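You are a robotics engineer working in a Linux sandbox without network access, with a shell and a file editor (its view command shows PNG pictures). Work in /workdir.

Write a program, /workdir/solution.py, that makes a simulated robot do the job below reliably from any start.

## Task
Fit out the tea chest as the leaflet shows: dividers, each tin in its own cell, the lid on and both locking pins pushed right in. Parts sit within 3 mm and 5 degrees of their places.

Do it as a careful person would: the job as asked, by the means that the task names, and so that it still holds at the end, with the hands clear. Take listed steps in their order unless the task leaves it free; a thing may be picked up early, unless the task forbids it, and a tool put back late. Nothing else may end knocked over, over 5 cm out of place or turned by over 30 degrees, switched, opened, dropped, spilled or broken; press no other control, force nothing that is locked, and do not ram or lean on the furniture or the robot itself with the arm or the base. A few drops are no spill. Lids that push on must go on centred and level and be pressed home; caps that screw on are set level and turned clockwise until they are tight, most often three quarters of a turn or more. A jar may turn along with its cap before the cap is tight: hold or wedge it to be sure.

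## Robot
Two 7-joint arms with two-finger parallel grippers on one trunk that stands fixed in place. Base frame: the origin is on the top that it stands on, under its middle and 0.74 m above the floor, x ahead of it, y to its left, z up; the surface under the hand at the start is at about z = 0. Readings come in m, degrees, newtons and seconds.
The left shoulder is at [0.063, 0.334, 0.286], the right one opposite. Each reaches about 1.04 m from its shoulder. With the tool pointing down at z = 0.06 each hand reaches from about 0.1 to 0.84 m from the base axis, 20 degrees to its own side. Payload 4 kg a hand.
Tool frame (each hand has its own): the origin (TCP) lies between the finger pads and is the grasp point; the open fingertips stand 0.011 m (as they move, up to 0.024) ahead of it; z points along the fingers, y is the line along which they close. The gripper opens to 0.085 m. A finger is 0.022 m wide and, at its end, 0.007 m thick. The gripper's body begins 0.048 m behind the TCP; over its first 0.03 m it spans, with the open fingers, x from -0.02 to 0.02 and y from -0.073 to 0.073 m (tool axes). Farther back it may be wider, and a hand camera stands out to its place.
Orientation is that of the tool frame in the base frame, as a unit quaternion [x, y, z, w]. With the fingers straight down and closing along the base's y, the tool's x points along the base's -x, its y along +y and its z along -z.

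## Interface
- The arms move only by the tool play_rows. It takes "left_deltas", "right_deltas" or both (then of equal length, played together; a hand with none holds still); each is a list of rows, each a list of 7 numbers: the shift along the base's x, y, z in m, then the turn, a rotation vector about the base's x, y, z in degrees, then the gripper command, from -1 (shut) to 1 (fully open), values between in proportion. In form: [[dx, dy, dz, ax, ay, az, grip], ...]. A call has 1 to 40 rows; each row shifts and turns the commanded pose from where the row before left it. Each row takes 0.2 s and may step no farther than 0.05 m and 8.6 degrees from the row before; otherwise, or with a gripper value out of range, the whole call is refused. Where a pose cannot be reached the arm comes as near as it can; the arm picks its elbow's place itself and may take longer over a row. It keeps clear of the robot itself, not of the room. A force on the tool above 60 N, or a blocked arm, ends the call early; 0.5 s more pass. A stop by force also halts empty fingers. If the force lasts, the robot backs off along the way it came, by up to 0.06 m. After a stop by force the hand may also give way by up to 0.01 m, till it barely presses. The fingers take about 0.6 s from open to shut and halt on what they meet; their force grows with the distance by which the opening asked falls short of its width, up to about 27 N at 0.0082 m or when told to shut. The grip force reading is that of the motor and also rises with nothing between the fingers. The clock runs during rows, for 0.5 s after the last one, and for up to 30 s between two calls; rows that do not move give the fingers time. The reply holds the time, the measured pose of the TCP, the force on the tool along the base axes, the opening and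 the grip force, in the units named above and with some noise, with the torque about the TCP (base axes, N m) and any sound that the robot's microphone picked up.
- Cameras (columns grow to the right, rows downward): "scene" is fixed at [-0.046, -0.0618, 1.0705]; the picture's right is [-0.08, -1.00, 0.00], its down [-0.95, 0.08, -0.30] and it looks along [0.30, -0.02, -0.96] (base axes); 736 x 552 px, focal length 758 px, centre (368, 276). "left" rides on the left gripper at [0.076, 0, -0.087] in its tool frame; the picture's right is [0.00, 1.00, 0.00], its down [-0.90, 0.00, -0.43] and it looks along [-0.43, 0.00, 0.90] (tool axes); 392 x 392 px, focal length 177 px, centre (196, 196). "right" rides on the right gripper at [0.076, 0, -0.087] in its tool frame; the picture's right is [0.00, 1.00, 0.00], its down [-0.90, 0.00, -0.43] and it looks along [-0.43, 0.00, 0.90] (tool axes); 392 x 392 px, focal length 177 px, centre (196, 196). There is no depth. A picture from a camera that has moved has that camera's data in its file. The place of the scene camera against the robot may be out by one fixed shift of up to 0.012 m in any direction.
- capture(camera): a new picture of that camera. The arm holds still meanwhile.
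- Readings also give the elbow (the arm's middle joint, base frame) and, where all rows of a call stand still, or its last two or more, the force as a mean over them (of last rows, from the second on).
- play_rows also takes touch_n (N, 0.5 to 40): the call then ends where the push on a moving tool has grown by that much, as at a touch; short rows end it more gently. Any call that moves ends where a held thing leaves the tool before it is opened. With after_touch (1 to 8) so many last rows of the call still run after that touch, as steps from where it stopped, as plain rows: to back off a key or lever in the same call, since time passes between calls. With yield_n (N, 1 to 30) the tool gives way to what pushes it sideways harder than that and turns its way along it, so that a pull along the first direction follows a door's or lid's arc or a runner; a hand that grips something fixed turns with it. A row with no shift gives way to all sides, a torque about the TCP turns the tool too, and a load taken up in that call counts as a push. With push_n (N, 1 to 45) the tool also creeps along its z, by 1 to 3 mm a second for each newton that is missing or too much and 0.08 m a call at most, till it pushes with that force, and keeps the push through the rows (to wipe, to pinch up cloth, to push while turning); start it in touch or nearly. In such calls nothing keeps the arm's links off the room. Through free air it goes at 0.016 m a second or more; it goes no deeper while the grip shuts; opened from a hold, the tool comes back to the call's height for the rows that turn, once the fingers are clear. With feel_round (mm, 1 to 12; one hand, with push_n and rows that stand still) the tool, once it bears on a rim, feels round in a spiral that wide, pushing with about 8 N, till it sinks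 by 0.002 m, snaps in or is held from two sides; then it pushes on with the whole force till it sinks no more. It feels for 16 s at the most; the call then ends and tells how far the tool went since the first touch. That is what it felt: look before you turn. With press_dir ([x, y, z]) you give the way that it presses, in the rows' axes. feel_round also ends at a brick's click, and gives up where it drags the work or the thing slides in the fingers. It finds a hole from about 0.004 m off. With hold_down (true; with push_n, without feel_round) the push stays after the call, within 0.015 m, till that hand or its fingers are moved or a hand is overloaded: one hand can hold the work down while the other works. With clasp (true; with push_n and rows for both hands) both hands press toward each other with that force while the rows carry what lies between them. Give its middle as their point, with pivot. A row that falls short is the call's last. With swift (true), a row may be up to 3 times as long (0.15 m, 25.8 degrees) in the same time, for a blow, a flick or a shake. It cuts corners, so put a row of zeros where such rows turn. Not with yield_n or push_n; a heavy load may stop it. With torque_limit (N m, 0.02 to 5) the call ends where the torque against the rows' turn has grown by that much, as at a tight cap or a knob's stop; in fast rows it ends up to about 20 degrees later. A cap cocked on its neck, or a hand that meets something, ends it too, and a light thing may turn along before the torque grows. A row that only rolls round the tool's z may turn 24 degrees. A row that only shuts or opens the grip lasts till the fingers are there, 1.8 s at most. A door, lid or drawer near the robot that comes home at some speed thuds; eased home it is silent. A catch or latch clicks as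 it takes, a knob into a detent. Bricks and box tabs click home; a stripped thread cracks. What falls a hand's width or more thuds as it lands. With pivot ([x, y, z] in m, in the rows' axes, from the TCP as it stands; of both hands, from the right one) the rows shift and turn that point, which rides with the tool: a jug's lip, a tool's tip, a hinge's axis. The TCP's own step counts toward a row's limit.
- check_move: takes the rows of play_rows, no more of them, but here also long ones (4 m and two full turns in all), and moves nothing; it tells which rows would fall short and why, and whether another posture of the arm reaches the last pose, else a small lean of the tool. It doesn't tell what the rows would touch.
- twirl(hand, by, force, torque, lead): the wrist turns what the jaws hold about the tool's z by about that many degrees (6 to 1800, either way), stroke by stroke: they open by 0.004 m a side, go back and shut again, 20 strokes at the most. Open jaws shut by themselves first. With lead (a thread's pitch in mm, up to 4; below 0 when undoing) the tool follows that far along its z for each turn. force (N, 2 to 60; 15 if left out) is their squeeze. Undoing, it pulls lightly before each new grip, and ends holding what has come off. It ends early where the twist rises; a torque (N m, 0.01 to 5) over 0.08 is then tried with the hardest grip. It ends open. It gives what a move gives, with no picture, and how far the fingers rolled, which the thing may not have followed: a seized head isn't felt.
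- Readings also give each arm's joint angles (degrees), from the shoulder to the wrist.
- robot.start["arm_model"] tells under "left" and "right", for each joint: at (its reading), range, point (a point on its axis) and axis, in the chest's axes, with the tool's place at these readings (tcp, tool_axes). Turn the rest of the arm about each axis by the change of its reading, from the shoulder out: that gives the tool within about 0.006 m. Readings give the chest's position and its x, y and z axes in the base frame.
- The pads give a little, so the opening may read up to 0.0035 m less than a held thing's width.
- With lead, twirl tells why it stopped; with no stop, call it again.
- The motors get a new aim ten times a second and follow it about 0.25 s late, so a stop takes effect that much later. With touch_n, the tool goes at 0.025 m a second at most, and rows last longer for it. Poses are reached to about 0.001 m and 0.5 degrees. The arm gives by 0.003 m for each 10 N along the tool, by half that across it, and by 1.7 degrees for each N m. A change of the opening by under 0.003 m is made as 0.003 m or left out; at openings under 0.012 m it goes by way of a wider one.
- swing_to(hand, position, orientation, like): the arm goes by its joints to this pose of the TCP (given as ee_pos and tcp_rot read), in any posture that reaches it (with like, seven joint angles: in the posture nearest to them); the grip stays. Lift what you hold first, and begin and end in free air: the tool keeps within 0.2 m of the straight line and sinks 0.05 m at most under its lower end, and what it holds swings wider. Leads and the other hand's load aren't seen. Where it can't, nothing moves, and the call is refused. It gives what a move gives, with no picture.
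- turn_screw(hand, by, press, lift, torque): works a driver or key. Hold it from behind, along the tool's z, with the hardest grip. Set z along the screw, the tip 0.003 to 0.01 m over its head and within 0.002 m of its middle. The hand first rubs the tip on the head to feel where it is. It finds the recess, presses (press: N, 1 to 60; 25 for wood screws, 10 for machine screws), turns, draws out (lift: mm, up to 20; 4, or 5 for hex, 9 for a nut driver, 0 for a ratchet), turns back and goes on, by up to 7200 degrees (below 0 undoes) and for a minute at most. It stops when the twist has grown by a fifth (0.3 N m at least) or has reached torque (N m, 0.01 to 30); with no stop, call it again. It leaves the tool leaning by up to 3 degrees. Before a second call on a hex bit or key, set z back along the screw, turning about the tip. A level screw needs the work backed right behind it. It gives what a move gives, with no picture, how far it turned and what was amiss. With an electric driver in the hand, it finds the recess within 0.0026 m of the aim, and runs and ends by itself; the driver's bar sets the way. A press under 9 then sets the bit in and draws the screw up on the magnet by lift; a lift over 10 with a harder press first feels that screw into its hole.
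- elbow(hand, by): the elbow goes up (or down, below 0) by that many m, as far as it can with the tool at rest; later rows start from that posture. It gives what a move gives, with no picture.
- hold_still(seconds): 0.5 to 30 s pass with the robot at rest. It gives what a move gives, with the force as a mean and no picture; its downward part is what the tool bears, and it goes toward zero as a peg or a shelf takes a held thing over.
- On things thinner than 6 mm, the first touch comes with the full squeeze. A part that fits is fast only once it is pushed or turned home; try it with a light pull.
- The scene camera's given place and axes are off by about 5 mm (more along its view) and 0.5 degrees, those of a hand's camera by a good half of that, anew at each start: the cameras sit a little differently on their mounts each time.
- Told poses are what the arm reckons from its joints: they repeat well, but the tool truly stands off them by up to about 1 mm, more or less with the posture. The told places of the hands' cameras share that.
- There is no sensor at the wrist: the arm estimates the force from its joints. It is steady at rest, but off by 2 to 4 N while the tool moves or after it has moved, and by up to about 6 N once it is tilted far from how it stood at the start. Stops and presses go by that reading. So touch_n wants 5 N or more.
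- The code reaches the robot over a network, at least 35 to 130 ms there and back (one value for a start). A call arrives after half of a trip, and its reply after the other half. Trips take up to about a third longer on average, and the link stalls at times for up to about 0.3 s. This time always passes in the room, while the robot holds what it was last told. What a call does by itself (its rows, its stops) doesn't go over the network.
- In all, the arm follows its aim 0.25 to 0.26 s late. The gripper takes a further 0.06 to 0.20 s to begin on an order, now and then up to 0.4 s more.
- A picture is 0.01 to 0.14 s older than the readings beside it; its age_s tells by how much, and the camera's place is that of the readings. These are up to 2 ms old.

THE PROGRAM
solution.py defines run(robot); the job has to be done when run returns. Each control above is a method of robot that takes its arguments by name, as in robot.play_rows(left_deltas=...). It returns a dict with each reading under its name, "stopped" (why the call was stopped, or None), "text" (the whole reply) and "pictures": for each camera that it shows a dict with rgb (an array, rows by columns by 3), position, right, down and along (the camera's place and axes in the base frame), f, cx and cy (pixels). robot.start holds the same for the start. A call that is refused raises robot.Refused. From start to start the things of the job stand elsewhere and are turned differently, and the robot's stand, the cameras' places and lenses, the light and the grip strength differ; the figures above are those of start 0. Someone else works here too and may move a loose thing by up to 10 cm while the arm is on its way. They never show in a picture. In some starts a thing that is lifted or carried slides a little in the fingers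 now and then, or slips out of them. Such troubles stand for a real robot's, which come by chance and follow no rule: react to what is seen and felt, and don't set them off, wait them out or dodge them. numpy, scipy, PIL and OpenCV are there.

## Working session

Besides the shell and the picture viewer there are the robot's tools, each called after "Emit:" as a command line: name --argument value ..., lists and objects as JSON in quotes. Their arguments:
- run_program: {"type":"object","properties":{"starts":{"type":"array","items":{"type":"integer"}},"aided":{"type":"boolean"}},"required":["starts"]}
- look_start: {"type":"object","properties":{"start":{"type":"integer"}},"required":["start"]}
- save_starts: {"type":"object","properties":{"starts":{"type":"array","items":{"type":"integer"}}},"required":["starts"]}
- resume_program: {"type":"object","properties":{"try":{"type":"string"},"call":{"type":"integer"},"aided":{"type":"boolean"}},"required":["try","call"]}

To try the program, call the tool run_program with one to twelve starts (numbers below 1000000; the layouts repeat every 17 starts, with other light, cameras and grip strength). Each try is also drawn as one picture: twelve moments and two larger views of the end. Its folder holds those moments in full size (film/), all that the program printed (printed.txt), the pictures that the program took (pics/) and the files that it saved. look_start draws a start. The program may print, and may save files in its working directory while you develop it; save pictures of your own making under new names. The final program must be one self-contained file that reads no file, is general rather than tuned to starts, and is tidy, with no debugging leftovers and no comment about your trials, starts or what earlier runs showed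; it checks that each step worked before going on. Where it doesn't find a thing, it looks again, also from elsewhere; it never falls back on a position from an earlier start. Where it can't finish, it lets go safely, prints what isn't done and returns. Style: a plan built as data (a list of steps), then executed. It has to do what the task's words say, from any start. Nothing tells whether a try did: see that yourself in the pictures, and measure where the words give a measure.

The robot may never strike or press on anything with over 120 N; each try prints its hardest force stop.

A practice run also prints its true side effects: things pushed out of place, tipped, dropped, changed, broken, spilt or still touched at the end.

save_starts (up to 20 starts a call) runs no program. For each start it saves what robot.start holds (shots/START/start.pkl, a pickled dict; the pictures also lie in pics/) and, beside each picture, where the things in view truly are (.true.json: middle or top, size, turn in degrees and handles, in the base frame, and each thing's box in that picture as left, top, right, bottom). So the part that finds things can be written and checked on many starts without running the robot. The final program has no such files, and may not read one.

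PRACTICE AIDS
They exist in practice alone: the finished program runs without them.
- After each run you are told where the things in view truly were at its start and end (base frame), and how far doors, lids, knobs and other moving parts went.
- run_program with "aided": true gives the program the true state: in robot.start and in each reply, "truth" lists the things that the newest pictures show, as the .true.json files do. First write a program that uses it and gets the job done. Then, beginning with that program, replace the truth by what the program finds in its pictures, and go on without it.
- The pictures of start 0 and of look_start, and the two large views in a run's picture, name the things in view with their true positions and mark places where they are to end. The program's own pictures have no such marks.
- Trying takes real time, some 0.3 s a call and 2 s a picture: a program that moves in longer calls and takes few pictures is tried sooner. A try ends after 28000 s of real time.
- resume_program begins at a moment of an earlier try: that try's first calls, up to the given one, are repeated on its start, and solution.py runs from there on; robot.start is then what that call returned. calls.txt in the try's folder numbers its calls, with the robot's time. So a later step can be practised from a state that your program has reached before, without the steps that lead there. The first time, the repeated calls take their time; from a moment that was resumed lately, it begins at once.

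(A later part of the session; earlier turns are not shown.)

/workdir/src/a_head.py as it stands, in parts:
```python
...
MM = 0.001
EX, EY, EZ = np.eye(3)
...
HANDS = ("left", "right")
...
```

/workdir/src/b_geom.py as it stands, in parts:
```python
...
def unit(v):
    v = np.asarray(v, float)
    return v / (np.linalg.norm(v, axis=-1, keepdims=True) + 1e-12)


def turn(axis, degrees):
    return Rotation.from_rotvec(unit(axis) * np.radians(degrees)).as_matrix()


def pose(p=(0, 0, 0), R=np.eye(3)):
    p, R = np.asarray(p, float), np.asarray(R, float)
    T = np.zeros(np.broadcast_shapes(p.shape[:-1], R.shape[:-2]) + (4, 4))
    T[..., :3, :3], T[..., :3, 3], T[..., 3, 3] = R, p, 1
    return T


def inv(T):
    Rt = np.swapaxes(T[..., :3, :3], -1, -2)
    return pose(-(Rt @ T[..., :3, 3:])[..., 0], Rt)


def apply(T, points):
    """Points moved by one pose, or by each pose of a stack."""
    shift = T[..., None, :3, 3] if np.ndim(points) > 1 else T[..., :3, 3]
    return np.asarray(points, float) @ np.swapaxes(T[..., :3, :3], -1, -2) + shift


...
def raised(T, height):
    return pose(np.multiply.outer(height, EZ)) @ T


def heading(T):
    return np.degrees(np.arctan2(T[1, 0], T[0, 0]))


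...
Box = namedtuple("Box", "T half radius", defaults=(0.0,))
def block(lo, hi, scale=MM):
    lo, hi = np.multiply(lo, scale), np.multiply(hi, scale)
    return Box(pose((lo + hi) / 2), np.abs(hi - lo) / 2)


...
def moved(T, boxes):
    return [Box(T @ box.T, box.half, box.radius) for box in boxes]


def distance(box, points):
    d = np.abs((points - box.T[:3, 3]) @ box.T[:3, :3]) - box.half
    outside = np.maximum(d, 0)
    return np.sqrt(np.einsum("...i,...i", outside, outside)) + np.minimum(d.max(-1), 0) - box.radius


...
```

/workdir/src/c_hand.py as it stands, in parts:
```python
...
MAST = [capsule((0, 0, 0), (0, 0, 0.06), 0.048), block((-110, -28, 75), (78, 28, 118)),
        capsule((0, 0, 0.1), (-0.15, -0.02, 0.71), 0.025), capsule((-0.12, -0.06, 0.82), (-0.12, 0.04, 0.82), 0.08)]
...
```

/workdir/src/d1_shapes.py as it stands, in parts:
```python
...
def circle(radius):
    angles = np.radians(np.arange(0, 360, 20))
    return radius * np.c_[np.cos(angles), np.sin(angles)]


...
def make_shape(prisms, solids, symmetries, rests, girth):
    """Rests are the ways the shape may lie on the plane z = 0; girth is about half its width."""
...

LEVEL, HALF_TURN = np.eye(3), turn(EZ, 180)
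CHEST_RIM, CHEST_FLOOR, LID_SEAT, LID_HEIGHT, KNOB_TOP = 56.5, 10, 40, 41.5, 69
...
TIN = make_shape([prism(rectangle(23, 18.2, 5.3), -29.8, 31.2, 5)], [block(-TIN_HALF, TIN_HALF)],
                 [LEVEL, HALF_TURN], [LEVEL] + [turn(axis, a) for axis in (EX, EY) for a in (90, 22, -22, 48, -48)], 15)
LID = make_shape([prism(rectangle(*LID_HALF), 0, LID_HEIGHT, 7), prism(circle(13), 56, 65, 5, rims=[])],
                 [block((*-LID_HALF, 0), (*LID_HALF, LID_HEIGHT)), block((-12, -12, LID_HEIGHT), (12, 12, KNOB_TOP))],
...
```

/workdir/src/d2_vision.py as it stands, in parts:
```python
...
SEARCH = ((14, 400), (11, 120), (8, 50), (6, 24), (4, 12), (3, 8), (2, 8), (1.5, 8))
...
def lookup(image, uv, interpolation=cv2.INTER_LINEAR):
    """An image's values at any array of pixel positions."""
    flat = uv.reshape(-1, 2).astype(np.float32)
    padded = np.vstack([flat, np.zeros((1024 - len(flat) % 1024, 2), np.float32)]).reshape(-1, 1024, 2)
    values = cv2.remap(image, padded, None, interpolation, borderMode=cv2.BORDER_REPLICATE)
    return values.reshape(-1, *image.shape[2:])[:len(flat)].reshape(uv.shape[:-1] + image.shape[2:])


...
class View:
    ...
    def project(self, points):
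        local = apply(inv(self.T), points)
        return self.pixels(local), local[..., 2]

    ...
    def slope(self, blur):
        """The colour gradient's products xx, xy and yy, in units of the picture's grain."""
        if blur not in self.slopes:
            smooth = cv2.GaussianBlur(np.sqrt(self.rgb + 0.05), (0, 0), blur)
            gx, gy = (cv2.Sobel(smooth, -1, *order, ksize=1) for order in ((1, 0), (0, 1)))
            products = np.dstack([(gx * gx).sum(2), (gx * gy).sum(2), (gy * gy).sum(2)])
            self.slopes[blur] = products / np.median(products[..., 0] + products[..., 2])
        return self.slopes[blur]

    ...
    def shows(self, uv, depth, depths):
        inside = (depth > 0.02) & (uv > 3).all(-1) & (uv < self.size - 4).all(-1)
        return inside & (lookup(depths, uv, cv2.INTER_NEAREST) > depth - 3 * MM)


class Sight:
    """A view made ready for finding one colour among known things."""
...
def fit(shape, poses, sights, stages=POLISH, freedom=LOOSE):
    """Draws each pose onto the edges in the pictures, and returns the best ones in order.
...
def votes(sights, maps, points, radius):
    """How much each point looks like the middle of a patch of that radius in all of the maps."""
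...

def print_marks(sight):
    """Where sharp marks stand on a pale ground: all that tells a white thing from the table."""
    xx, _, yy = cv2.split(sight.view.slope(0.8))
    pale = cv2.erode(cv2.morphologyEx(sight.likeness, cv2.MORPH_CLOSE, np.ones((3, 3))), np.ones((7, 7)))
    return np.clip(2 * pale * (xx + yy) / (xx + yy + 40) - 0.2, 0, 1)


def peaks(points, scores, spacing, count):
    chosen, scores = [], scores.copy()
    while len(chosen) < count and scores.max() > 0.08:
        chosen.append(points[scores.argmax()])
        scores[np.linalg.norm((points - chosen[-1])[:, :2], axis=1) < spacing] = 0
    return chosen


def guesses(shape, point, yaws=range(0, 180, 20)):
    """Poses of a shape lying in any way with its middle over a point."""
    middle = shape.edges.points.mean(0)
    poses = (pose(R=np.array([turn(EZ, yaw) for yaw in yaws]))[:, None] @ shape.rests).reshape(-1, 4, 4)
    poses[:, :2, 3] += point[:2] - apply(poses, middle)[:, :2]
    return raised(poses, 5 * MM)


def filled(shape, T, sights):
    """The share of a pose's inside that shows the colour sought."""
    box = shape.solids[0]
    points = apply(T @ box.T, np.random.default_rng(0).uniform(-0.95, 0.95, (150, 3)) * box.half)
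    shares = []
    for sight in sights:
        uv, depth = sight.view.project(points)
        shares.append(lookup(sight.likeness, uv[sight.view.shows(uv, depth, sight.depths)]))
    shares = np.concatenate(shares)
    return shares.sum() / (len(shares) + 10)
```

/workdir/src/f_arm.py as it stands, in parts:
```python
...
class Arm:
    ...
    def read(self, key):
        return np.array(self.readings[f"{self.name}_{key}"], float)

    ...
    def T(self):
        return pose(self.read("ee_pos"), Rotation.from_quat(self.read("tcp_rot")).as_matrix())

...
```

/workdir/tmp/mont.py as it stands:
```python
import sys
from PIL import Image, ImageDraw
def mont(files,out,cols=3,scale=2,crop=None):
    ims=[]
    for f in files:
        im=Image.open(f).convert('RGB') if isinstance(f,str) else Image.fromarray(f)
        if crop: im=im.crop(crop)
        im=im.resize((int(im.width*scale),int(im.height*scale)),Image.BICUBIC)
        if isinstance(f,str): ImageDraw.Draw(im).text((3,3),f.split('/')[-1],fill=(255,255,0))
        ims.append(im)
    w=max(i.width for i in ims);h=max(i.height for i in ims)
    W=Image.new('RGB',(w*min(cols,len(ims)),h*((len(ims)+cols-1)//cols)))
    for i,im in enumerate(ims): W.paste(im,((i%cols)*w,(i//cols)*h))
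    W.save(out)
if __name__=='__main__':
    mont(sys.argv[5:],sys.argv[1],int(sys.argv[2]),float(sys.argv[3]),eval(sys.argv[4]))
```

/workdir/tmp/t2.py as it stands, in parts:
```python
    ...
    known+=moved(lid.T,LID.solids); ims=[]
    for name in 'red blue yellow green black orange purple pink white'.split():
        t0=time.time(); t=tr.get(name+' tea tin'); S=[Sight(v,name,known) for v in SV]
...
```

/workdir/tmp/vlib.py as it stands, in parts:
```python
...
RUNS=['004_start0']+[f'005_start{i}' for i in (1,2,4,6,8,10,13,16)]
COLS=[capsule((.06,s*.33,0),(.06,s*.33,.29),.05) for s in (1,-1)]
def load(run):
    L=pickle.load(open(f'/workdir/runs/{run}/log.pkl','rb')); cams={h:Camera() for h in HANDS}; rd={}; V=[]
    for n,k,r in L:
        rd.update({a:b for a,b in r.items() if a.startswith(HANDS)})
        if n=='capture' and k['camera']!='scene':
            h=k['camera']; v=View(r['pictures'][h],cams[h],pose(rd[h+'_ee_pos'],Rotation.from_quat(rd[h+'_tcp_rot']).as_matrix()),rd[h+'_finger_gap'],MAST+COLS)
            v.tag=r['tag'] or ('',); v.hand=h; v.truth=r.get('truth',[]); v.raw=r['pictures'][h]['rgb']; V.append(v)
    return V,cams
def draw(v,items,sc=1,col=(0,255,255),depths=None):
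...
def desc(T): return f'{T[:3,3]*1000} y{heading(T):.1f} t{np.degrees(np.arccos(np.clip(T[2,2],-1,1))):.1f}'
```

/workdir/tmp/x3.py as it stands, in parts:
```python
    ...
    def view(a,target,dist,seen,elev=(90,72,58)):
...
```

View /workdir/tmp/m0.png

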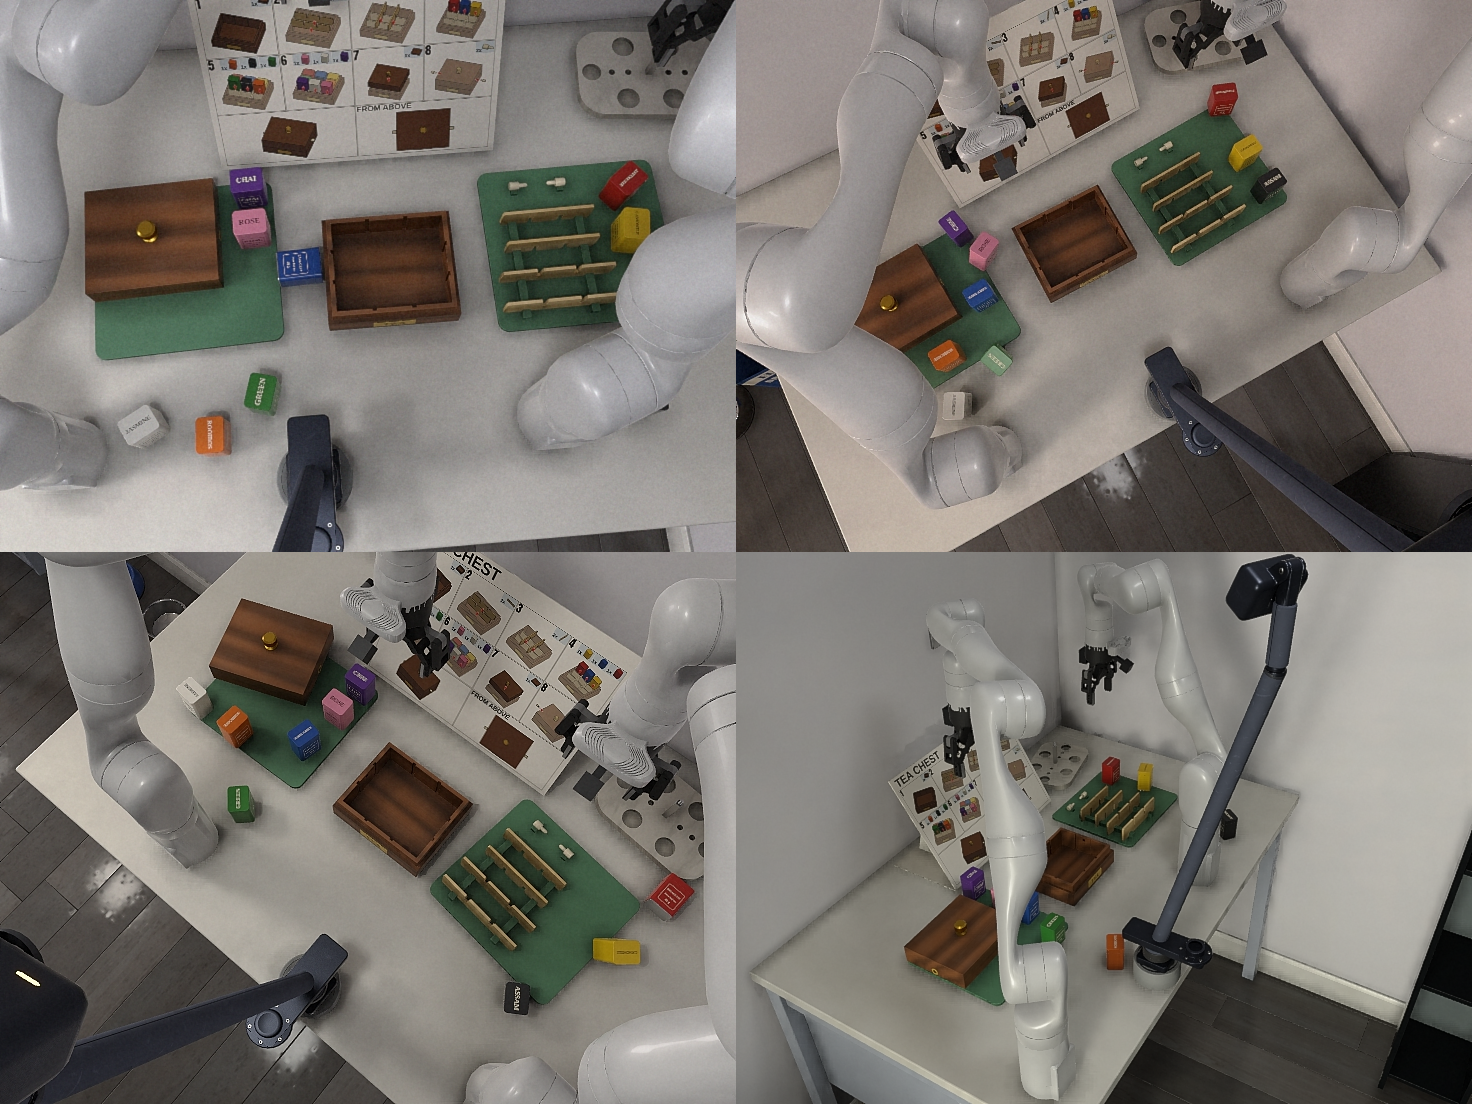

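```bash
cd /workdir && cat > tmp/t6.py <<'EOF'
from vlib import *
CAL=pickle.load(open('/workdir/tmp/cal.pkl','rb'))
def net(f): return (f.support-.12)*f.seen
for run in (RUNS if len(sys.argv)<2 else [r for r in RUNS if r.split('start')[1] in sys.argv[1:]]):
    V,cams=load(run); C=CAL[run,'chest']; C=pose(C[:3,3])
    for h in HANDS: cams[h].correction=CAL[run,h]
    tr={}
    for v in V:
        for t in v.truth: tr.setdefault((t['name'],round(t['centre'][0],2),round(t['centre'][1],2)),t)
    known=moved(C,CHEST.solids+[Box(pose((.285,.03,.133),turn(EY,36)),np.array([.008,.21,.17])),block((180,-520,0),(400,-260,60))])
    for n in 'red blue yellow green black orange purple pink'.split(): known+=moved(CAL[run,n],TIN.solids)
    grid=apply(C,np.array([(x,y,z) for x in np.arange(-.36,.22,.008) for y in np.arange(-.58,.58,.008) for z in (.02,.04)]))
    grid=grid[np.min([distance(b,grid) for b in known+MAST+COLS],0)>.008]
    SV=[v for v in V if v.tag[0] in ('survey',)]
    t0=time.time(); S=[Sight(v,'maple',known) for v in SV]
    sc=votes(S,[s.likeness for s in S],grid,.012); seeds=peaks(grid,sc,.025,24); t1=time.time()
    R=[]
    for sh in (LONG_DIVIDER,SHORT_DIVIDER):
        for p in seeds:
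            f=fit(sh,guesses(sh,p,range(0,180,15)),S,((12,12),(9,6),(6,3),(4,2),(3,1),(2,1),(1.5,1)))[0]; R.append((net(f),sh,f))
    R.sort(key=lambda r:-r[0]); keep=[]
    for s,sh,f in R:
        if all(distance(moved(g.T,h.solids)[0],f.T[:3,3])>.015 for _,h,g in keep): keep.append((s,sh,f))
    print(run,len(seeds),f'{t1-t0:.1f} {time.time()-t1:.1f}s')
    for s,sh,f in keep[:5]:
        t=min((t for t in tr.values() if 'divider' in t['name']),key=lambda t:np.linalg.norm(t['centre']-f.T[:3,3]))
        print('   ','L' if sh is LONG_DIVIDER else 'S',t['name'][0],f'net {s:.0f} sup {f.support:.2f} seen {f.seen:.0f} fill {filled(sh,f.T,S):.2f}',(f.T[:3,3]-t['centre'])*1000,f'dy {(heading(f.T)-t["yaw"]+90)%180-90:.1f} t{np.degrees(np.arccos(f.T[2,2])):.0f}')
EOF
python3 tmp/t6.py 0 1 2 4
```

```text
004_start0 24 0.1 4.4s
    L l net 373 sup 0.34 seen 1723 fill 0.65 [-0.33 -0.74 -1.05] dy -0.2 t0
    S s net 319 sup 0.33 seen 1501 fill 0.62 [-0.3   0.25 -0.7 ] dy -0.3 t0
    L l net 304 sup 0.31 seen 1593 fill 0.66 [ 0.22 -0.43 -1.56] dy -0.3 t1
    S s net 300 sup 0.31 seen 1563 fill 0.62 [-0.43  1.14 -1.12] dy -0.2 t1
    S s net -13 sup 0.11 seen 862 fill 0.24 [-21.25 501.76  -6.49] dy 1.2 t7
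005_start1 24 0.1 3.6s
    L l net 323 sup 0.35 seen 1425 fill 0.86 [-0.18  1.5  -0.18] dy -0.1 t1
    L l net 322 sup 0.34 seen 1469 fill 0.79 [-0.06  1.    0.2 ] dy 0.0 t1
    S s net 292 sup 0.40 seen 1047 fill 0.88 [-0.08  1.73 -1.57] dy -0.0 t2
    S s net 274 sup 0.37 seen 1099 fill 0.90 [-0.88  1.91  0.79] dy 0.1 t1
    L s net 45 sup 0.15 seen 1338 fill 0.31 [-20.54 583.48  -3.56] dy 0.8 t7
005_start2 24 0.1 3.8s
    L l net 422 sup 0.38 seen 1638 fill 0.73 [-0.76  0.16 -0.2 ] dy 0.4 t1
    L l net 413 sup 0.38 seen 1595 fill 0.81 [-1.19  0.28 -0.41] dy 0.3 t0
    S s net 397 sup 0.45 seen 1213 fill 0.90 [-1.59 -0.06 -0.27] dy 0.0 t1
    S s net 291 sup 0.39 seen 1083 fill 0.89 [-1.73  0.04 -0.96] dy -0.1 t1
    S l net -35 sup 0.09 seen 1394 fill 0.24 [ 73.37 595.67  -1.85] dy 28.3 t5
005_start4 24 0.1 2.7s
    L l net 247 sup 0.34 seen 1099 fill 0.75 [0.53 1.53 0.39] dy 0.1 t1
    L l net 235 sup 0.33 seen 1143 fill 0.70 [1.28 1.24 0.32] dy 0.1 t0
    S s net 213 sup 0.43 seen 689 fill 0.86 [0.23 1.76 0.42] dy -0.1 t2
    L s net 202 sup 0.34 seen 912 fill 0.82 [ -0.97 -14.3    3.19] dy -0.0 t7
    S s net 22 sup 0.14 seen 900 fill 0.27 [-53.45 511.06  -4.46] dy -3.3 t6
```

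```bash
cd /workdir && cat > tmp/t7.py <<'EOF'
from vlib import *
CAL=pickle.load(open('/workdir/tmp/cal.pkl','rb'))
ims=[]
for run in (RUNS if len(sys.argv)<2 else [r for r in RUNS if r.split('start')[1] in sys.argv[1:]]):
    V,cams=load(run); C=CAL[run,'chest']; C=pose(C[:3,3])
    for h in HANDS: cams[h].correction=CAL[run,h]
    tr={}
    for v in V:
        for t in v.truth: tr.setdefault((t['name'],round(t['centre'][0],2),round(t['centre'][1],2)),t)
    known=moved(C,CHEST.solids+[Box(pose((.285,.03,.133),turn(EY,36)),np.array([.008,.21,.17])),block((180,-520,0),(400,-260,60))])
    for n in 'red blue yellow green black orange purple pink'.split(): known+=moved(CAL[run,n],TIN.solids)
    for t in tr.values():
        if 'divider' in t['name']: known+=moved(pose(t['centre'],turn(EZ,t['yaw'])),(LONG_DIVIDER if 'long' in t['name'] else SHORT_DIVIDER).solids)
    grid=apply(C,np.array([(x,y,z) for x in np.arange(-.36,.22,.004) for y in np.arange(-.58,.58,.004) for z in (.016,)]))
    grid=grid[np.min([distance(b,grid) for b in known+MAST+COLS],0)>.008]
    SV=[v for v in V if v.tag[0] in ('survey',)]
    t0=time.time(); S=[Sight(v,'ivory',known) for v in SV]
    sc=votes(S,[s.likeness for s in S],grid,.005); seeds=peaks(grid,sc,.02,8); t1=time.time()
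    R=[]
    for p in seeds:
        H=guesses(PIN,p,range(0,360,20)); H=np.r_[H,raised(H,.008)]
        f=fit(PIN,H,S,((6,24),(4,12),(3,6),(2,4),(1.5,2),(1.5,1)))[0]; R.append((f.support*filled(PIN,f.T,S)**.5,f))
    print(run,len(seeds),f'{t1-t0:.1f} {time.time()-t1:.1f}s',np.array([r[0] for r in R]))
    R.sort(key=lambda r:-r[0])
    for s,f in R[:2]:
        c=apply(f.T,[.001,0,0]); t=min((t for t in tr.values() if 'pin' in t['name'] and 'pink' not in t['name']),key=lambda t:np.linalg.norm(t['centre']-c))
        line=f'   sup {f.support:.2f} seen {f.seen:.0f} {(c-t["centre"])*1000} dy {(heading(f.T)-t["yaw"]+180)%360-180:.1f}'
        RV=[v for v in V if v.tag[0]=='rack'][-2:]; S2=[Sight(v,'ivory',known) for v in RV]
        f=fit(PIN,np.r_[f.T[None],f.T[None]@pose(R=HALF_TURN)],S2,((6,24),(4,12),(3,6),(2,4),(1.5,2),(1.5,1)))[0]; c=apply(f.T,[.001,0,0])
        print(line,f'| sup {f.support:.2f} seen {f.seen:.0f} fill {filled(PIN,f.T,S2):.2f} {(c-t["centre"])*1000} dy {(heading(f.T)-t["yaw"]+180)%360-180:.1f} pitch {np.degrees(f.T[2,0]):.1f}')
        for v in RV[:1]:
            u=np.clip(v.project(f.T[:3,3])[0],30,361).astype(int)*4; ims.append(draw(v,[(PIN,f.T)],4)[u[1]-100:u[1]+100,u[0]-100:u[0]+100])
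mont(ims,f'/workdir/tmp/a.png',6,1)
EOF
python3 tmp/t7.py
```

```text
004_start0 8 0.1 0.8s [0.32 0.24 0.08 0.07 0.09 0.09 0.07 0.07]
   sup 0.36 seen 282 [-0.85 -0.47  0.67] dy -0.9 | sup 0.54 seen 190 fill 0.95 [-0.83 -1.03 -0.39] dy -0.8 pitch 2.1
   sup 0.30 seen 301 [-0.98  1.42 -0.18] dy 1.8 | sup 0.59 seen 181 fill 0.96 [-1.11  0.03 -0.99] dy -0.1 pitch 4.3
005_start1 8 0.1 0.7s [0.45 0.5  0.1  0.1  0.09 0.05 0.1  0.06]
   sup 0.51 seen 101 [-0.38  3.05  0.97] dy 1.9 | sup 0.57 seen 180 fill 0.96 [0.14 0.88 0.25] dy -0.3 pitch -1.0
   sup 0.46 seen 246 [ 0.1   1.25 -0.6 ] dy -2.3 | sup 0.54 seen 215 fill 0.96 [ 0.25 -0.44  0.39] dy 1.0 pitch -2.3
005_start2 8 0.1 0.6s [0.37 0.46 0.1  0.09 0.1  0.05 0.07 0.04]
   sup 0.47 seen 112 [-1.95  2.43 -1.5 ] dy 0.5 | sup 0.55 seen 229 fill 0.94 [-0.97  1.18  0.35] dy -0.1 pitch -5.0
   sup 0.39 seen 172 [-1.37 -0.12 -2.52] dy -1.2 | sup 0.57 seen 191 fill 0.93 [-1.39 -0.9   0.29] dy 0.6 pitch -0.2
005_start4 8 0.1 0.5s [0.4  0.46 0.07 0.08 0.09 0.07 0.07 0.02]
   sup 0.48 seen 55 [-1.71  1.88  2.04] dy -0.3 | sup 0.49 seen 170 fill 0.96 [-0.43  1.34  0.89] dy -0.0 pitch -3.5
   sup 0.42 seen 203 [-0.6   1.75  2.54] dy 1.1 | sup 0.51 seen 191 fill 0.96 [-0.54 -0.6   0.38] dy 0.4 pitch -1.4
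005_start6 8 0.1 0.7s [0.49 0.53 0.12 0.12 0.11 0.14 0.13 0.12]
   sup 0.55 seen 119 [-0.35  1.77 -0.95] dy 0.6 | sup 0.65 seen 189 fill 0.96 [-0.06  1.2   0.08] dy -0.8 pitch -0.4
   sup 0.51 seen 249 [-0.04  0.6  -0.65] dy -0.5 | sup 0.55 seen 164 fill 0.95 [0.54 0.09 0.12] dy 0.1 pitch -3.3
005_start8 8 0.1 0.7s [0.4  0.41 0.1  0.08 0.13 0.05 0.04 0.03]
   sup 0.42 seen 184 [-0.85  1.43 -0.37] dy -0.6 | sup 0.53 seen 174 fill 0.95 [-0.84  0.78 -0.67] dy -0.4 pitch -3.2
   sup 0.43 seen 273 [-1.19 -0.5   0.42] dy 1.8 | sup 0.49 seen 195 fill 0.95 [-0.63 -0.67 -0.63] dy 2.3 pitch -5.2
005_start10 8 0.1 0.6s [0.46 0.49 0.17 0.14 0.09 0.11 0.12 0.04]
   sup 0.50 seen 91 [ 0.38 -0.03  1.44] dy 3.5 | sup 0.60 seen 167 fill 0.97 [0.25 0.43 0.68] dy -0.2 pitch -2.2
   sup 0.49 seen 197 [ 1.37 -1.23  0.65] dy -0.9 | sup 0.55 seen 196 fill 0.95 [ 0.73 -1.16  1.33] dy 0.0 pitch 2.8
005_start13 8 0.1 0.6s [0.44 0.48 0.13 0.09 0.1  0.05 0.09 0.08]
   sup 0.49 seen 108 [-0.29  1.95 -2.01] dy 4.5 | sup 0.52 seen 205 fill 0.96 [0.26 0.7  0.36] dy 1.0 pitch 0.8
   sup 0.45 seen 209 [-0.21 -0.03 -1.19] dy -2.5 | sup 0.46 seen 173 fill 0.93 [-0.12 -1.17  0.11] dy 0.5 pitch -3.7
005_start16 8 0.1 0.7s [0.34 0.33 0.05 0.07 0.12 0.05 0.08 0.07]
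   sup 0.37 seen 241 [-0.4   1.52 -0.16] dy 0.4 | sup 0.56 seen 184 fill 0.96 [-1.   -0.45  0.31] dy -0.1 pitch 2.7
   sup 0.35 seen 171 [-1.1   3.73  1.36] dy -2.7 | sup 0.64 seen 182 fill 0.96 [-0.56  0.52  0.33] dy 1.2 pitch 2.4
```

View /workdir/tmp/a.png

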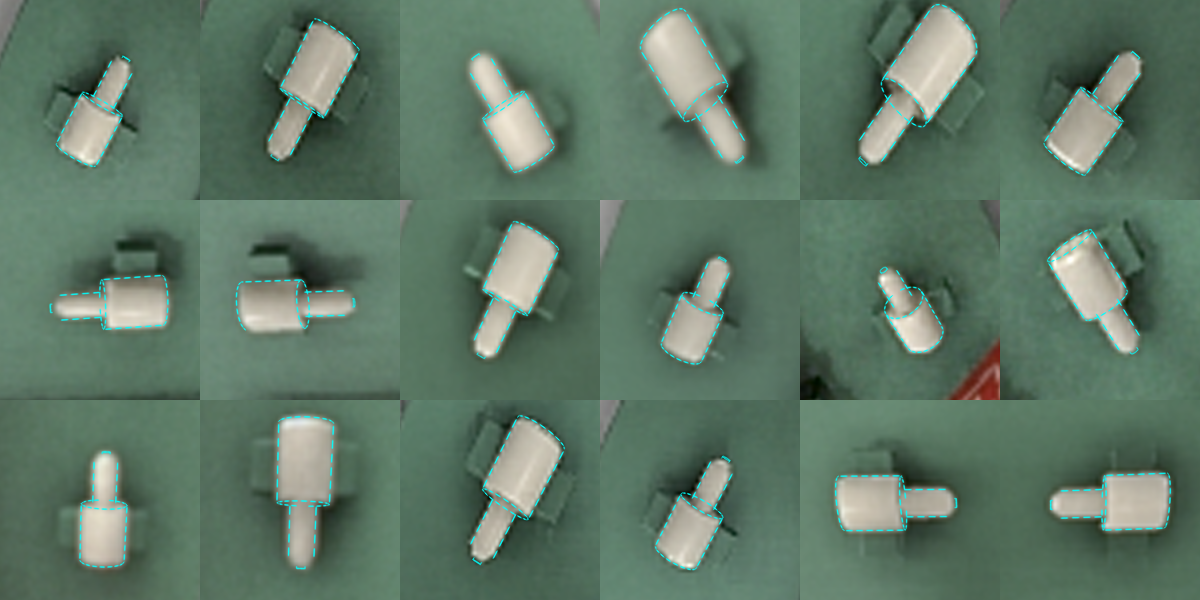

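```bash
cd /workdir && cat > tmp/t8.py <<'EOF'
from vlib import *
CAL=pickle.load(open('/workdir/tmp/cal.pkl','rb'))
ims=[]
for run in (RUNS if len(sys.argv)<2 else [r for r in RUNS if r.split('start')[1] in sys.argv[1:]]):
    V,cams=load(run); C=CAL[run,'chest']; C=pose(C[:3,3])
    for h in HANDS: cams[h].correction=CAL[run,h]
    tr={}
    for v in V:
        for t in v.truth: tr.setdefault((t['name'],round(t['centre'][0],2),round(t['centre'][1],2)),t)
    known=moved(C,CHEST.solids+[Box(pose((.285,.03,.133),turn(EY,36)),np.array([.008,.21,.17])),block((160,-530,0),(400,-250,70))])
    for n in 'red blue yellow green black orange purple pink'.split(): known+=moved(CAL[run,n],TIN.solids)
    for t in tr.values():
        if 'divider' in t['name']: known+=moved(pose(t['centre'],turn(EZ,t['yaw'])),(LONG_DIVIDER if 'long' in t['name'] else SHORT_DIVIDER).solids)
        if 'lid' in t['name']: known+=moved(pose([*t['centre'][:2],.009],turn(EZ,t['yaw']+90)),LID.solids)
        if t['name']=='white tea tin': W=t
    grid=apply(C,np.array([(x,y,z) for x in np.arange(-.36,.22,.008) for y in np.arange(-.56,.57,.008) for z in (.025,.045,.06)]))
    grid=grid[np.min([distance(b,grid) for b in known+MAST+COLS],0)>.015]
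    SV=[v for v in V if v.tag[0] in ('survey','first','calib')]
    t0=time.time(); S=[Sight(v,'white',known) for v in SV]
    sc=votes(S,[print_marks(s) for s in S],grid,.015); seeds=peaks(grid,sc,.035,10); t1=time.time()
    R=[]
    S=[s for s in S if s.view.tag[0]!='calib']
    for i,p in enumerate(seeds):
        f=fit(TIN,guesses(TIN,p),S,SEARCH)[0]; R.append(((f.support*filled(TIN,f.T,S)**.5),f,i))
    R.sort(key=lambda r:-r[0]); print(run,f'{t1-t0:.1f} {time.time()-t1:.1f}s','seed dist',np.array([np.linalg.norm((p-W['centre'])[:2]) for p in seeds]))
    print('    ',' | '.join(f'{i}: {s:.2f} seen {f.seen:.0f} err {np.linalg.norm(f.T[:3,3]-W["centre"])*1000:.0f}' for s,f,i in R[:4]))
    CV=[v for v in V if v.tag==('close','white tea tin')]; S=[Sight(v,'white',known) for v in CV]
    f=fit(TIN,guesses(TIN,np.array(W['centre'])+.005),S,SEARCH)[0]; CAL[run,'white']=f.T
    print('     close',len(S),f'{f.support:.2f} fill {filled(TIN,f.T,S):.2f}',(f.T[:3,3]-W['centre'])*1000,f't{np.degrees(np.arccos(abs(f.T[2,2]))):.1f}/{W["tilt"]} dy {(heading(f.T)-W["yaw"]+90)%180-90:.1f}')
    for v in CV[:2]:
        u=np.clip(v.project(f.T[:3,3])[0],60,331).astype(int)*2; ims.append(draw(v,[(TIN,f.T)],2)[u[1]-110:u[1]+110,u[0]-110:u[0]+110])
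mont(ims,f'/workdir/tmp/a.png',6,1)
pickle.dump(CAL,open('/workdir/tmp/cal.pkl','wb'))
EOF
python3 tmp/t8.py
```

```text
004_start0 0.5 1.3s seed dist [0.03 0.14 0.21 0.1  0.09 0.23 0.16 0.16 0.62 0.02]
     9: 0.28 seen 495 err 3 | 8: 0.17 seen 225 err 625 | 6: 0.17 seen 134 err 172 | 0: 0.13 seen 420 err 25
     close 3 0.13 fill 0.98 [ 4.6   4.93 -2.51] t16.4/0 dy -0.7
005_start1 0.5 1.6s seed dist [0.01 0.23 0.23 0.2  0.2  0.21 0.17 0.19 0.03 0.41]
     0: 0.26 seen 722 err 1 | 4: 0.20 seen 221 err 223 | 9: 0.18 seen 577 err 422 | 3: 0.13 seen 200 err 185
     close 3 0.37 fill 0.97 [ 0.74 -0.2   0.15] t0.3/0 dy -0.2
005_start2 0.5 1.8s seed dist [0.01 0.47 0.42 0.03 0.2  0.99 0.38 0.14 0.35 0.15]
     3: 0.30 seen 678 err 1 | 0: 0.30 seen 657 err 1 | 6: 0.14 seen 673 err 371 | 5: 0.14 seen 100 err 987
     close 3 0.46 fill 0.98 [-0.39 -0.56 -0.47] t0.7/0 dy -0.3
005_start4 0.5 1.5s seed dist [0.39 0.13 0.02 0.17 0.52 0.32 0.02 0.14 0.49 0.32]
     3: 0.17 seen 137 err 200 | 2: 0.17 seen 380 err 21 | 9: 0.16 seen 194 err 322 | 6: 0.14 seen 483 err 9
     close 3 0.32 fill 0.98 [-0.14 -0.05 -0.98] t0.3/0 dy -0.4
005_start6 0.5 1.6s seed dist [0.04 1.03 0.26 1.03 1.04 0.05 0.44 0.27 1.05 0.23]
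     8: 0.18 seen 118 err 1036 | 0: 0.18 seen 625 err 18 | 5: 0.17 seen 670 err 19 | 4: 0.14 seen 119 err 1028
     close 3 0.43 fill 0.98 [ 0.94  0.1  -0.23] t0.3/0 dy 0.3
005_start8 0.6 1.7s seed dist [0.02 0.61 0.67 0.38 0.39 0.27 0.25 0.49 0.53 0.16]
     5: 0.16 seen 148 err 249 | 3: 0.15 seen 146 err 361 | 0: 0.13 seen 607 err 15 | 7: 0.12 seen 408 err 506
     close 3 0.38 fill 0.93 [-0.32  0.47 -1.01] t0.3/0 dy 0.4
005_start10 0.5 1.8s seed dist [0.94 0.22 0.01 0.05 0.94 0.95 0.21 0.19 0.42 0.38]
     2: 0.25 seen 754 err 1 | 8: 0.12 seen 630 err 409 | 4: 0.11 seen 268 err 928 | 6: 0.11 seen 285 err 227
     close 3 0.42 fill 0.98 [0.59 0.15 0.08] t13.8/14 dy 0.4
005_start13 0.6 1.6s seed dist [0.02 0.96 0.29 0.26 0.22 0.02 0.96 0.66 0.96 0.44]
     0: 0.33 seen 699 err 2 | 5: 0.33 seen 699 err 2 | 7: 0.16 seen 342 err 642 | 2: 0.15 seen 220 err 311
     close 3 0.45 fill 0.98 [-0.63 -0.9  -0.58] t0.3/0 dy 0.7
005_start16 0.6 1.7s seed dist [0.73 0.45 0.18 0.47 0.19 0.5  0.57 0.54 0.66 0.77]
     9: 0.18 seen 422 err 770 | 0: 0.16 seen 241 err 744 | 5: 0.13 seen 313 err 527 | 2: 0.12 seen 438 err 166
     close 3 0.29 fill 0.98 [-0.19  0.33 -1.38] t0.6/0 dy -0.1
```

View /workdir/tmp/a.png

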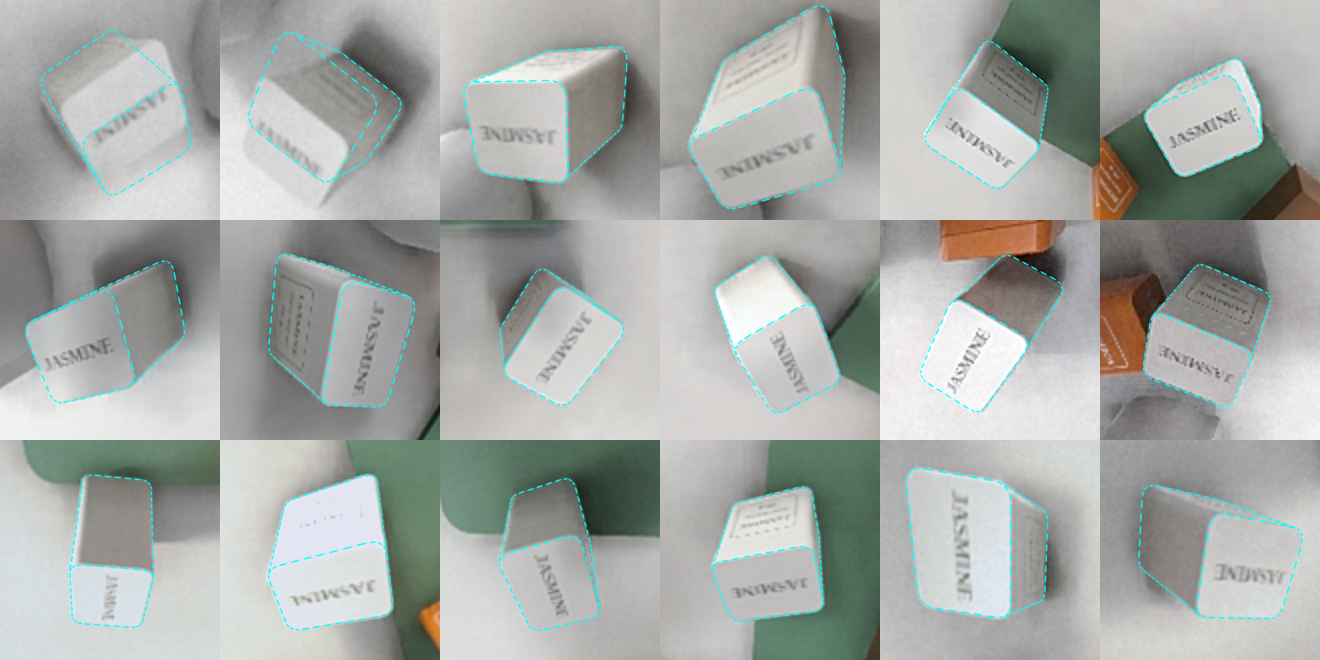

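```bash
cd /workdir && cat > tmp/t9.py <<'EOF'
from vlib import *
CAL=pickle.load(open('/workdir/tmp/cal.pkl','rb'))
ims=[]
def face(v,T,axis,s):
    # rectified face
    a=np.linspace(-1,1,96); U,W=np.meshgrid(a,a)
    P=np.stack([U*.036,-W*.036,np.full_like(U,s*.0305)],-1) if axis==2 else np.stack([U*.036,np.full_like(U,s*.0182),-W*.036],-1)
    uv,z=v.project(apply(T,P.reshape(-1,3))); im=lookup(v.rgb,uv.reshape(96,96,2))
    return np.clip(im**.8*170,0,255).astype(np.uint8)
for run in RUNS:
    V,cams=load(run)
    for h in HANDS: cams[h].correction=CAL[run,h]
    for n in 'red blue yellow green black orange purple pink white'.split():
        T=CAL[run,n]
        if abs(T[2,2])>.8: continue
        CV=[v for v in V if v.tag==('close',n+' tea tin')]; row=[]
        for v in CV:
            e=unit(apply(inv(T),v.T[:3,3]))
            for ax in (2,1):
                im=face(v,T,ax,np.sign(e[ax])).copy(); cv2.putText(im,f'{"xyz"[ax]}{e[ax]:+.2f}',(2,10),0,.35,(0,255,255)); row.append(im)
        while len(row)<6: row.append(np.zeros((96,96,3),np.uint8))
        ims+=row; print(run,n,desc(T))
mont(ims,'/workdir/tmp/a.png',12,1.3)
EOF
python3 tmp/t9.py
```

```text
004_start0 blue [298.13   3.21  15.72] y3.0 t84.6
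005_start2 red [ 492.29 -371.45   14.67] y84.4 t93.3
005_start6 green [166.64 291.56  17.16] y109.2 t89.2
005_start8 orange [ 67.66 221.03  15.58] y98.9 t88.2
005_start8 purple [404.27 110.65  32.48] y109.8 t42.0
005_start8 pink [292.83  46.28  33.67] y179.1 t38.6
005_start13 green [200.91 232.22  15.33] y119.3 t92.9
005_start13 purple [463.87 153.61  19.9 ] y-140.0 t92.3
005_start16 blue [332.69 -43.68  35.88] y77.3 t44.1
```

View /workdir/tmp/a.png

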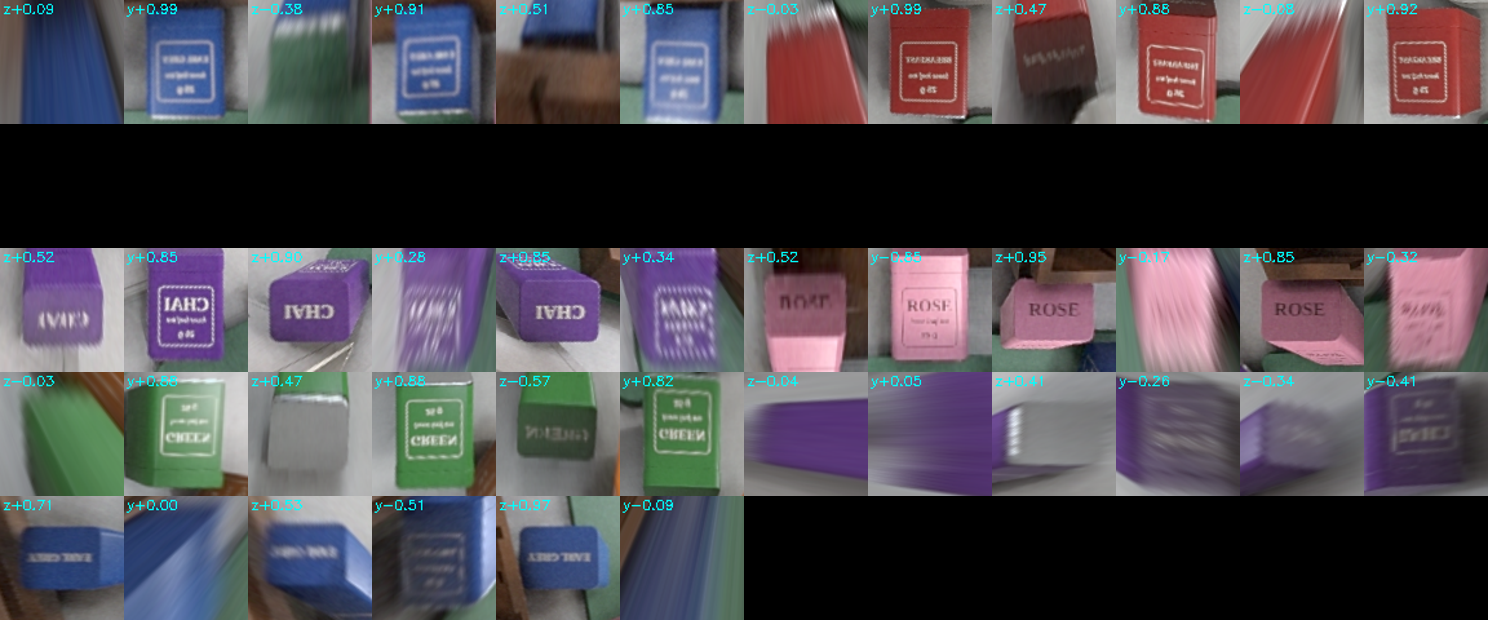

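```bash
cd /workdir && python3 - <<'EOF'
import re
p='src/d2_vision.py'; s=open(p).read()
old=s[s.index('def print_marks'):s.index('def peaks')]
new='''def dark_print(sight):
    """Where dark print stands on a pale ground: all that tells a white thing from the table."""
    grey = cv2.GaussianBlur(sight.view.rgb.mean(2), (0, 0), 0.7)
    ground = cv2.morphologyEx(grey, cv2.MORPH_CLOSE, np.ones((9, 9)))
    pale = cv2.erode(cv2.morphologyEx(sight.likeness, cv2.MORPH_CLOSE, np.ones((3, 3))), np.ones((7, 7)))
    dark = cv2.morphologyEx(cv2.blur(1 - grey / (ground + 0.02), (3, 3)), cv2.MORPH_OPEN, np.ones((3, 3)))
    return pale * np.clip(10 * dark - 0.5, 0, 1)


def lettering(T, sights):
    """How much more print shows where a tin at this pose has print than where it is plain."""
    means = []
    for patches in (TIN_PRINTED, TIN_PLAIN):
        points, normals = apply(T, patches[:, :3]), patches[:, 3:] @ T[:3, :3].T
        total, count = 0.0, 3.0
        for sight in sights:
            uv, depth = sight.view.project(points)
            facing = np.einsum("ni,ni->n", normals, unit(sight.view.T[:3, 3] - points))
            weight = sight.view.shows(uv, depth, sight.depths) * np.clip(facing - 0.25, 0, 1) * (0.2 / depth) ** 2
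            xx, _, yy = lookup(sight.view.slope(0.8), uv).T
            total, count = total + weight @ ((xx + yy) / (xx + yy + 12)), count + weight.sum()
        means.append(total / count)
    return means[0] - means[1]


'''
s=s.replace(old,new)
old=s[s.index('def guesses'):s.index('def filled')]
new='''def guesses(shape, point, yaws=range(0, 180, 20), spread=10 * MM):
    """Poses of a shape lying in any way with its middle over a point, and level all round it."""
    middle = shape.edges.points.mean(0)
    poses = pose(R=np.array([turn(EZ, yaw) for yaw in yaws]))[:, None] @ shape.rests
    poses[..., :2, 3] += point[:2] - apply(poses, middle)[..., :2]
    ring = pose(np.array([turn(EZ, angle) @ EX * spread for angle in range(0, 360, 60)]))
    return raised(np.vstack([*poses, *(ring[:, None] @ poses[:, 0])]), 5 * MM)


'''
s=s.replace(old,new)
s=s.replace('''            smooth = cv2.GaussianBlur(np.sqrt(self.rgb + 0.05), (0, 0), blur)
''','''            smooth = np.sqrt(self.rgb + 0.05)
            smooth = cv2.GaussianBlur(cv2.medianBlur(smooth, 5) if blur > 1 else smooth, (0, 0), blur)
''')
open(p,'w').write(s)
p='src/d1_shapes.py'; s=open(p).read()
s=s.replace('''LID = make_shape(''','''TIN_PRINTED = np.vstack([patch(13, [(y, 31) for y in (-2, 0, 2)], EZ)]
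                        + [patch(14, [(18.2 * s, z) for z in (-26, -24, -18, -16)], s * EY) for s in (1, -1)])
TIN_PLAIN = np.vstack([patch(13, [(y, -30) for y in (-2, 0, 2)], -EZ), patch(13, [(-11, 31), (11, 31)], EZ)]
                      + [patch(14, [(18.2 * s, z) for z in (26, 24, 18, 16)], s * EY) for s in (1, -1)])
LID = make_shape(''')
s=s.replace('''LEVEL, HALF_TURN =''','''def patch(half_length, lines, normal):
    """Points with their normal, on lines along x that pass through the given (y, z)."""
    return np.array([[x * MM, y * MM, z * MM, *normal] for y, z in lines
                     for x in np.linspace(-half_length, half_length, 12)])


LEVEL, HALF_TURN =''')
open(p,'w').write(s)
EOF
python3 - <<'EOF'
p='/workdir/tmp/t8.py'; s=open(p).read()
s=s.replace('print_marks(s)','dark_print(s)').replace('grid,.015); seeds','grid,.009); seeds').replace('(.025,.045,.06)','(.04,.05,.062,.071)')
s=s.replace("f=fit(TIN,guesses(TIN,p),S,SEARCH)[0]; R.append(((f.support*filled(TIN,f.T,S)**.5),f,i))","f=fit(TIN,guesses(TIN,p),S,SEARCH)[0]; R.append(((f.support*filled(TIN,f.T,S)**.5),f,i))")
s=s.replace("seen {f.seen:.0f} err","let {lettering(f.T,S):.2f} err").replace("{f.support:.2f} fill","{f.support:.2f} let {lettering(f.T,S):.2f} fill").replace('.035,10)','.035,6)')
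open(p,'w').write(s)
EOF
python3 tmp/t8.py
```

```text
004_start0 0.3 1.4s seed dist [0.05 0.13 0.9  0.17 0.46 0.61]
     1: 0.11 let 0.00 err 135 | 0: 0.11 let -0.05 err 39 | 5: 0.10 let 0.04 err 631 | 4: 0.09 let -0.14 err 459
     close 3 0.29 let 0.52 fill 0.98 [-0.05  0.03  0.41] t0.4/0 dy 0.1
005_start1 0.4 1.3s seed dist [0.7  0.17 0.89 0.89 0.03 0.9 ]
     4: 0.26 let 0.43 err 2 | 5: 0.16 let -0.02 err 904 | 1: 0.12 let 0.04 err 172 | 0: 0.11 let -0.18 err 697
     close 3 0.37 let 0.65 fill 0.97 [ 0.73 -0.2   0.14] t0.3/0 dy -0.2
005_start2 0.4 1.3s seed dist [0.98 0.68 0.67 0.99 0.98 0.61]
     1: 0.24 let 0.34 err 679 | 2: 0.24 let 0.33 err 679 | 4: 0.17 let -0.01 err 980 | 5: 0.13 let -0.33 err 596
     close 3 0.46 let 0.82 fill 0.98 [-0.42 -0.59 -0.49] t0.6/0 dy -0.1
005_start4 0.3 1.2s seed dist [0.58 0.62 0.31 0.39 0.03 0.62]
     1: 0.17 let 0.05 err 610 | 4: 0.15 let 0.06 err 5 | 2: 0.15 let -0.33 err 305 | 5: 0.13 let 0.03 err 598
     close 3 0.32 let 0.73 fill 0.98 [-0.1  -0.02 -1.05] t0.3/0 dy -0.3
005_start6 0.4 1.3s seed dist [1.03 1.03 0.63 0.92 1.02 0.41]
     5: 0.16 let -0.05 err 412 | 2: 0.14 let -0.16 err 626 | 3: 0.12 let 0.16 err 946 | 1: 0.12 let 0.00 err 1020
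     close 3 0.43 let 0.82 fill 0.98 [ 0.94  0.11 -0.23] t0.2/0 dy 0.3
005_start8 0.4 1.6s seed dist [0.38 0.67 0.46 0.49 0.44 0.53]
     1: 0.23 let 0.07 err 673 | 0: 0.15 let -0.14 err 385 | 5: 0.10 let 0.01 err 530 | 4: 0.08 let -0.03 err 430
     close 3 0.39 let 0.66 fill 0.93 [-0.32  0.47 -1.01] t0.3/0 dy 0.4
005_start10 0.4 1.2s seed dist [0.95 0.93 0.96 0.93 0.83 0.52]
     4: 0.13 let 0.01 err 825 | 2: 0.12 let 0.00 err 966 | 1: 0.10 let -0.03 err 929 | 3: 0.09 let -0.05 err 921
     close 3 0.42 let 0.78 fill 0.98 [0.59 0.15 0.08] t13.8/14 dy 0.4
005_start13 0.4 1.2s seed dist [0.96 0.96 0.78 0.96 0.6  0.96]
     4: 0.22 let 0.01 err 610 | 5: 0.13 let 0.01 err 959 | 1: 0.12 let -0.02 err 958 | 0: 0.12 let -0.38 err 949
     close 3 0.46 let 0.77 fill 0.98 [-0.62 -0.9  -0.6 ] t0.4/0 dy 0.6
005_start16 0.3 1.4s seed dist [0.66 0.59 0.53 0.58 0.45 0.74]
     5: 0.14 let -0.26 err 757 | 4: 0.11 let 0.02 err 451 | 1: 0.11 let -0.08 err 560 | 0: 0.10 let -0.01 err 648
     close 3 0.29 let 0.67 fill 0.98 [-0.23  0.32 -1.38] t0.5/0 dy -0.2
```

```bash
cd /workdir && cat > tmp/t10.py <<'EOF'
from vlib import *
CAL=pickle.load(open('/workdir/tmp/cal.pkl','rb'))
ims=[]
for run in ('005_start16','005_start6'):
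    V,cams=load(run)
    for h in HANDS: cams[h].correction=CAL[run,h]
    SV=[v for v in V if v.tag[0]=='survey']
    for v in SV:
        s=Sight(v,'white',[]); m=dark_print(s); im=np.clip(v.rgb**.8*170,0,255); im[...,0]=np.maximum(im[...,0],255*m); im[...,1:]*=(1-m[...,None]*.8); im=im.astype(np.uint8).copy()
        uv,z=v.project(CAL[run,'white'][:3,3]); cv2.circle(im,tuple(np.clip(uv,-999,999).astype(int).tolist()),30,(0,255,255),1); ims.append(im)
mont(ims,'/workdir/tmp/a.png',4,.95)
EOF
python3 tmp/t10.py
```

```text
(no output)
```

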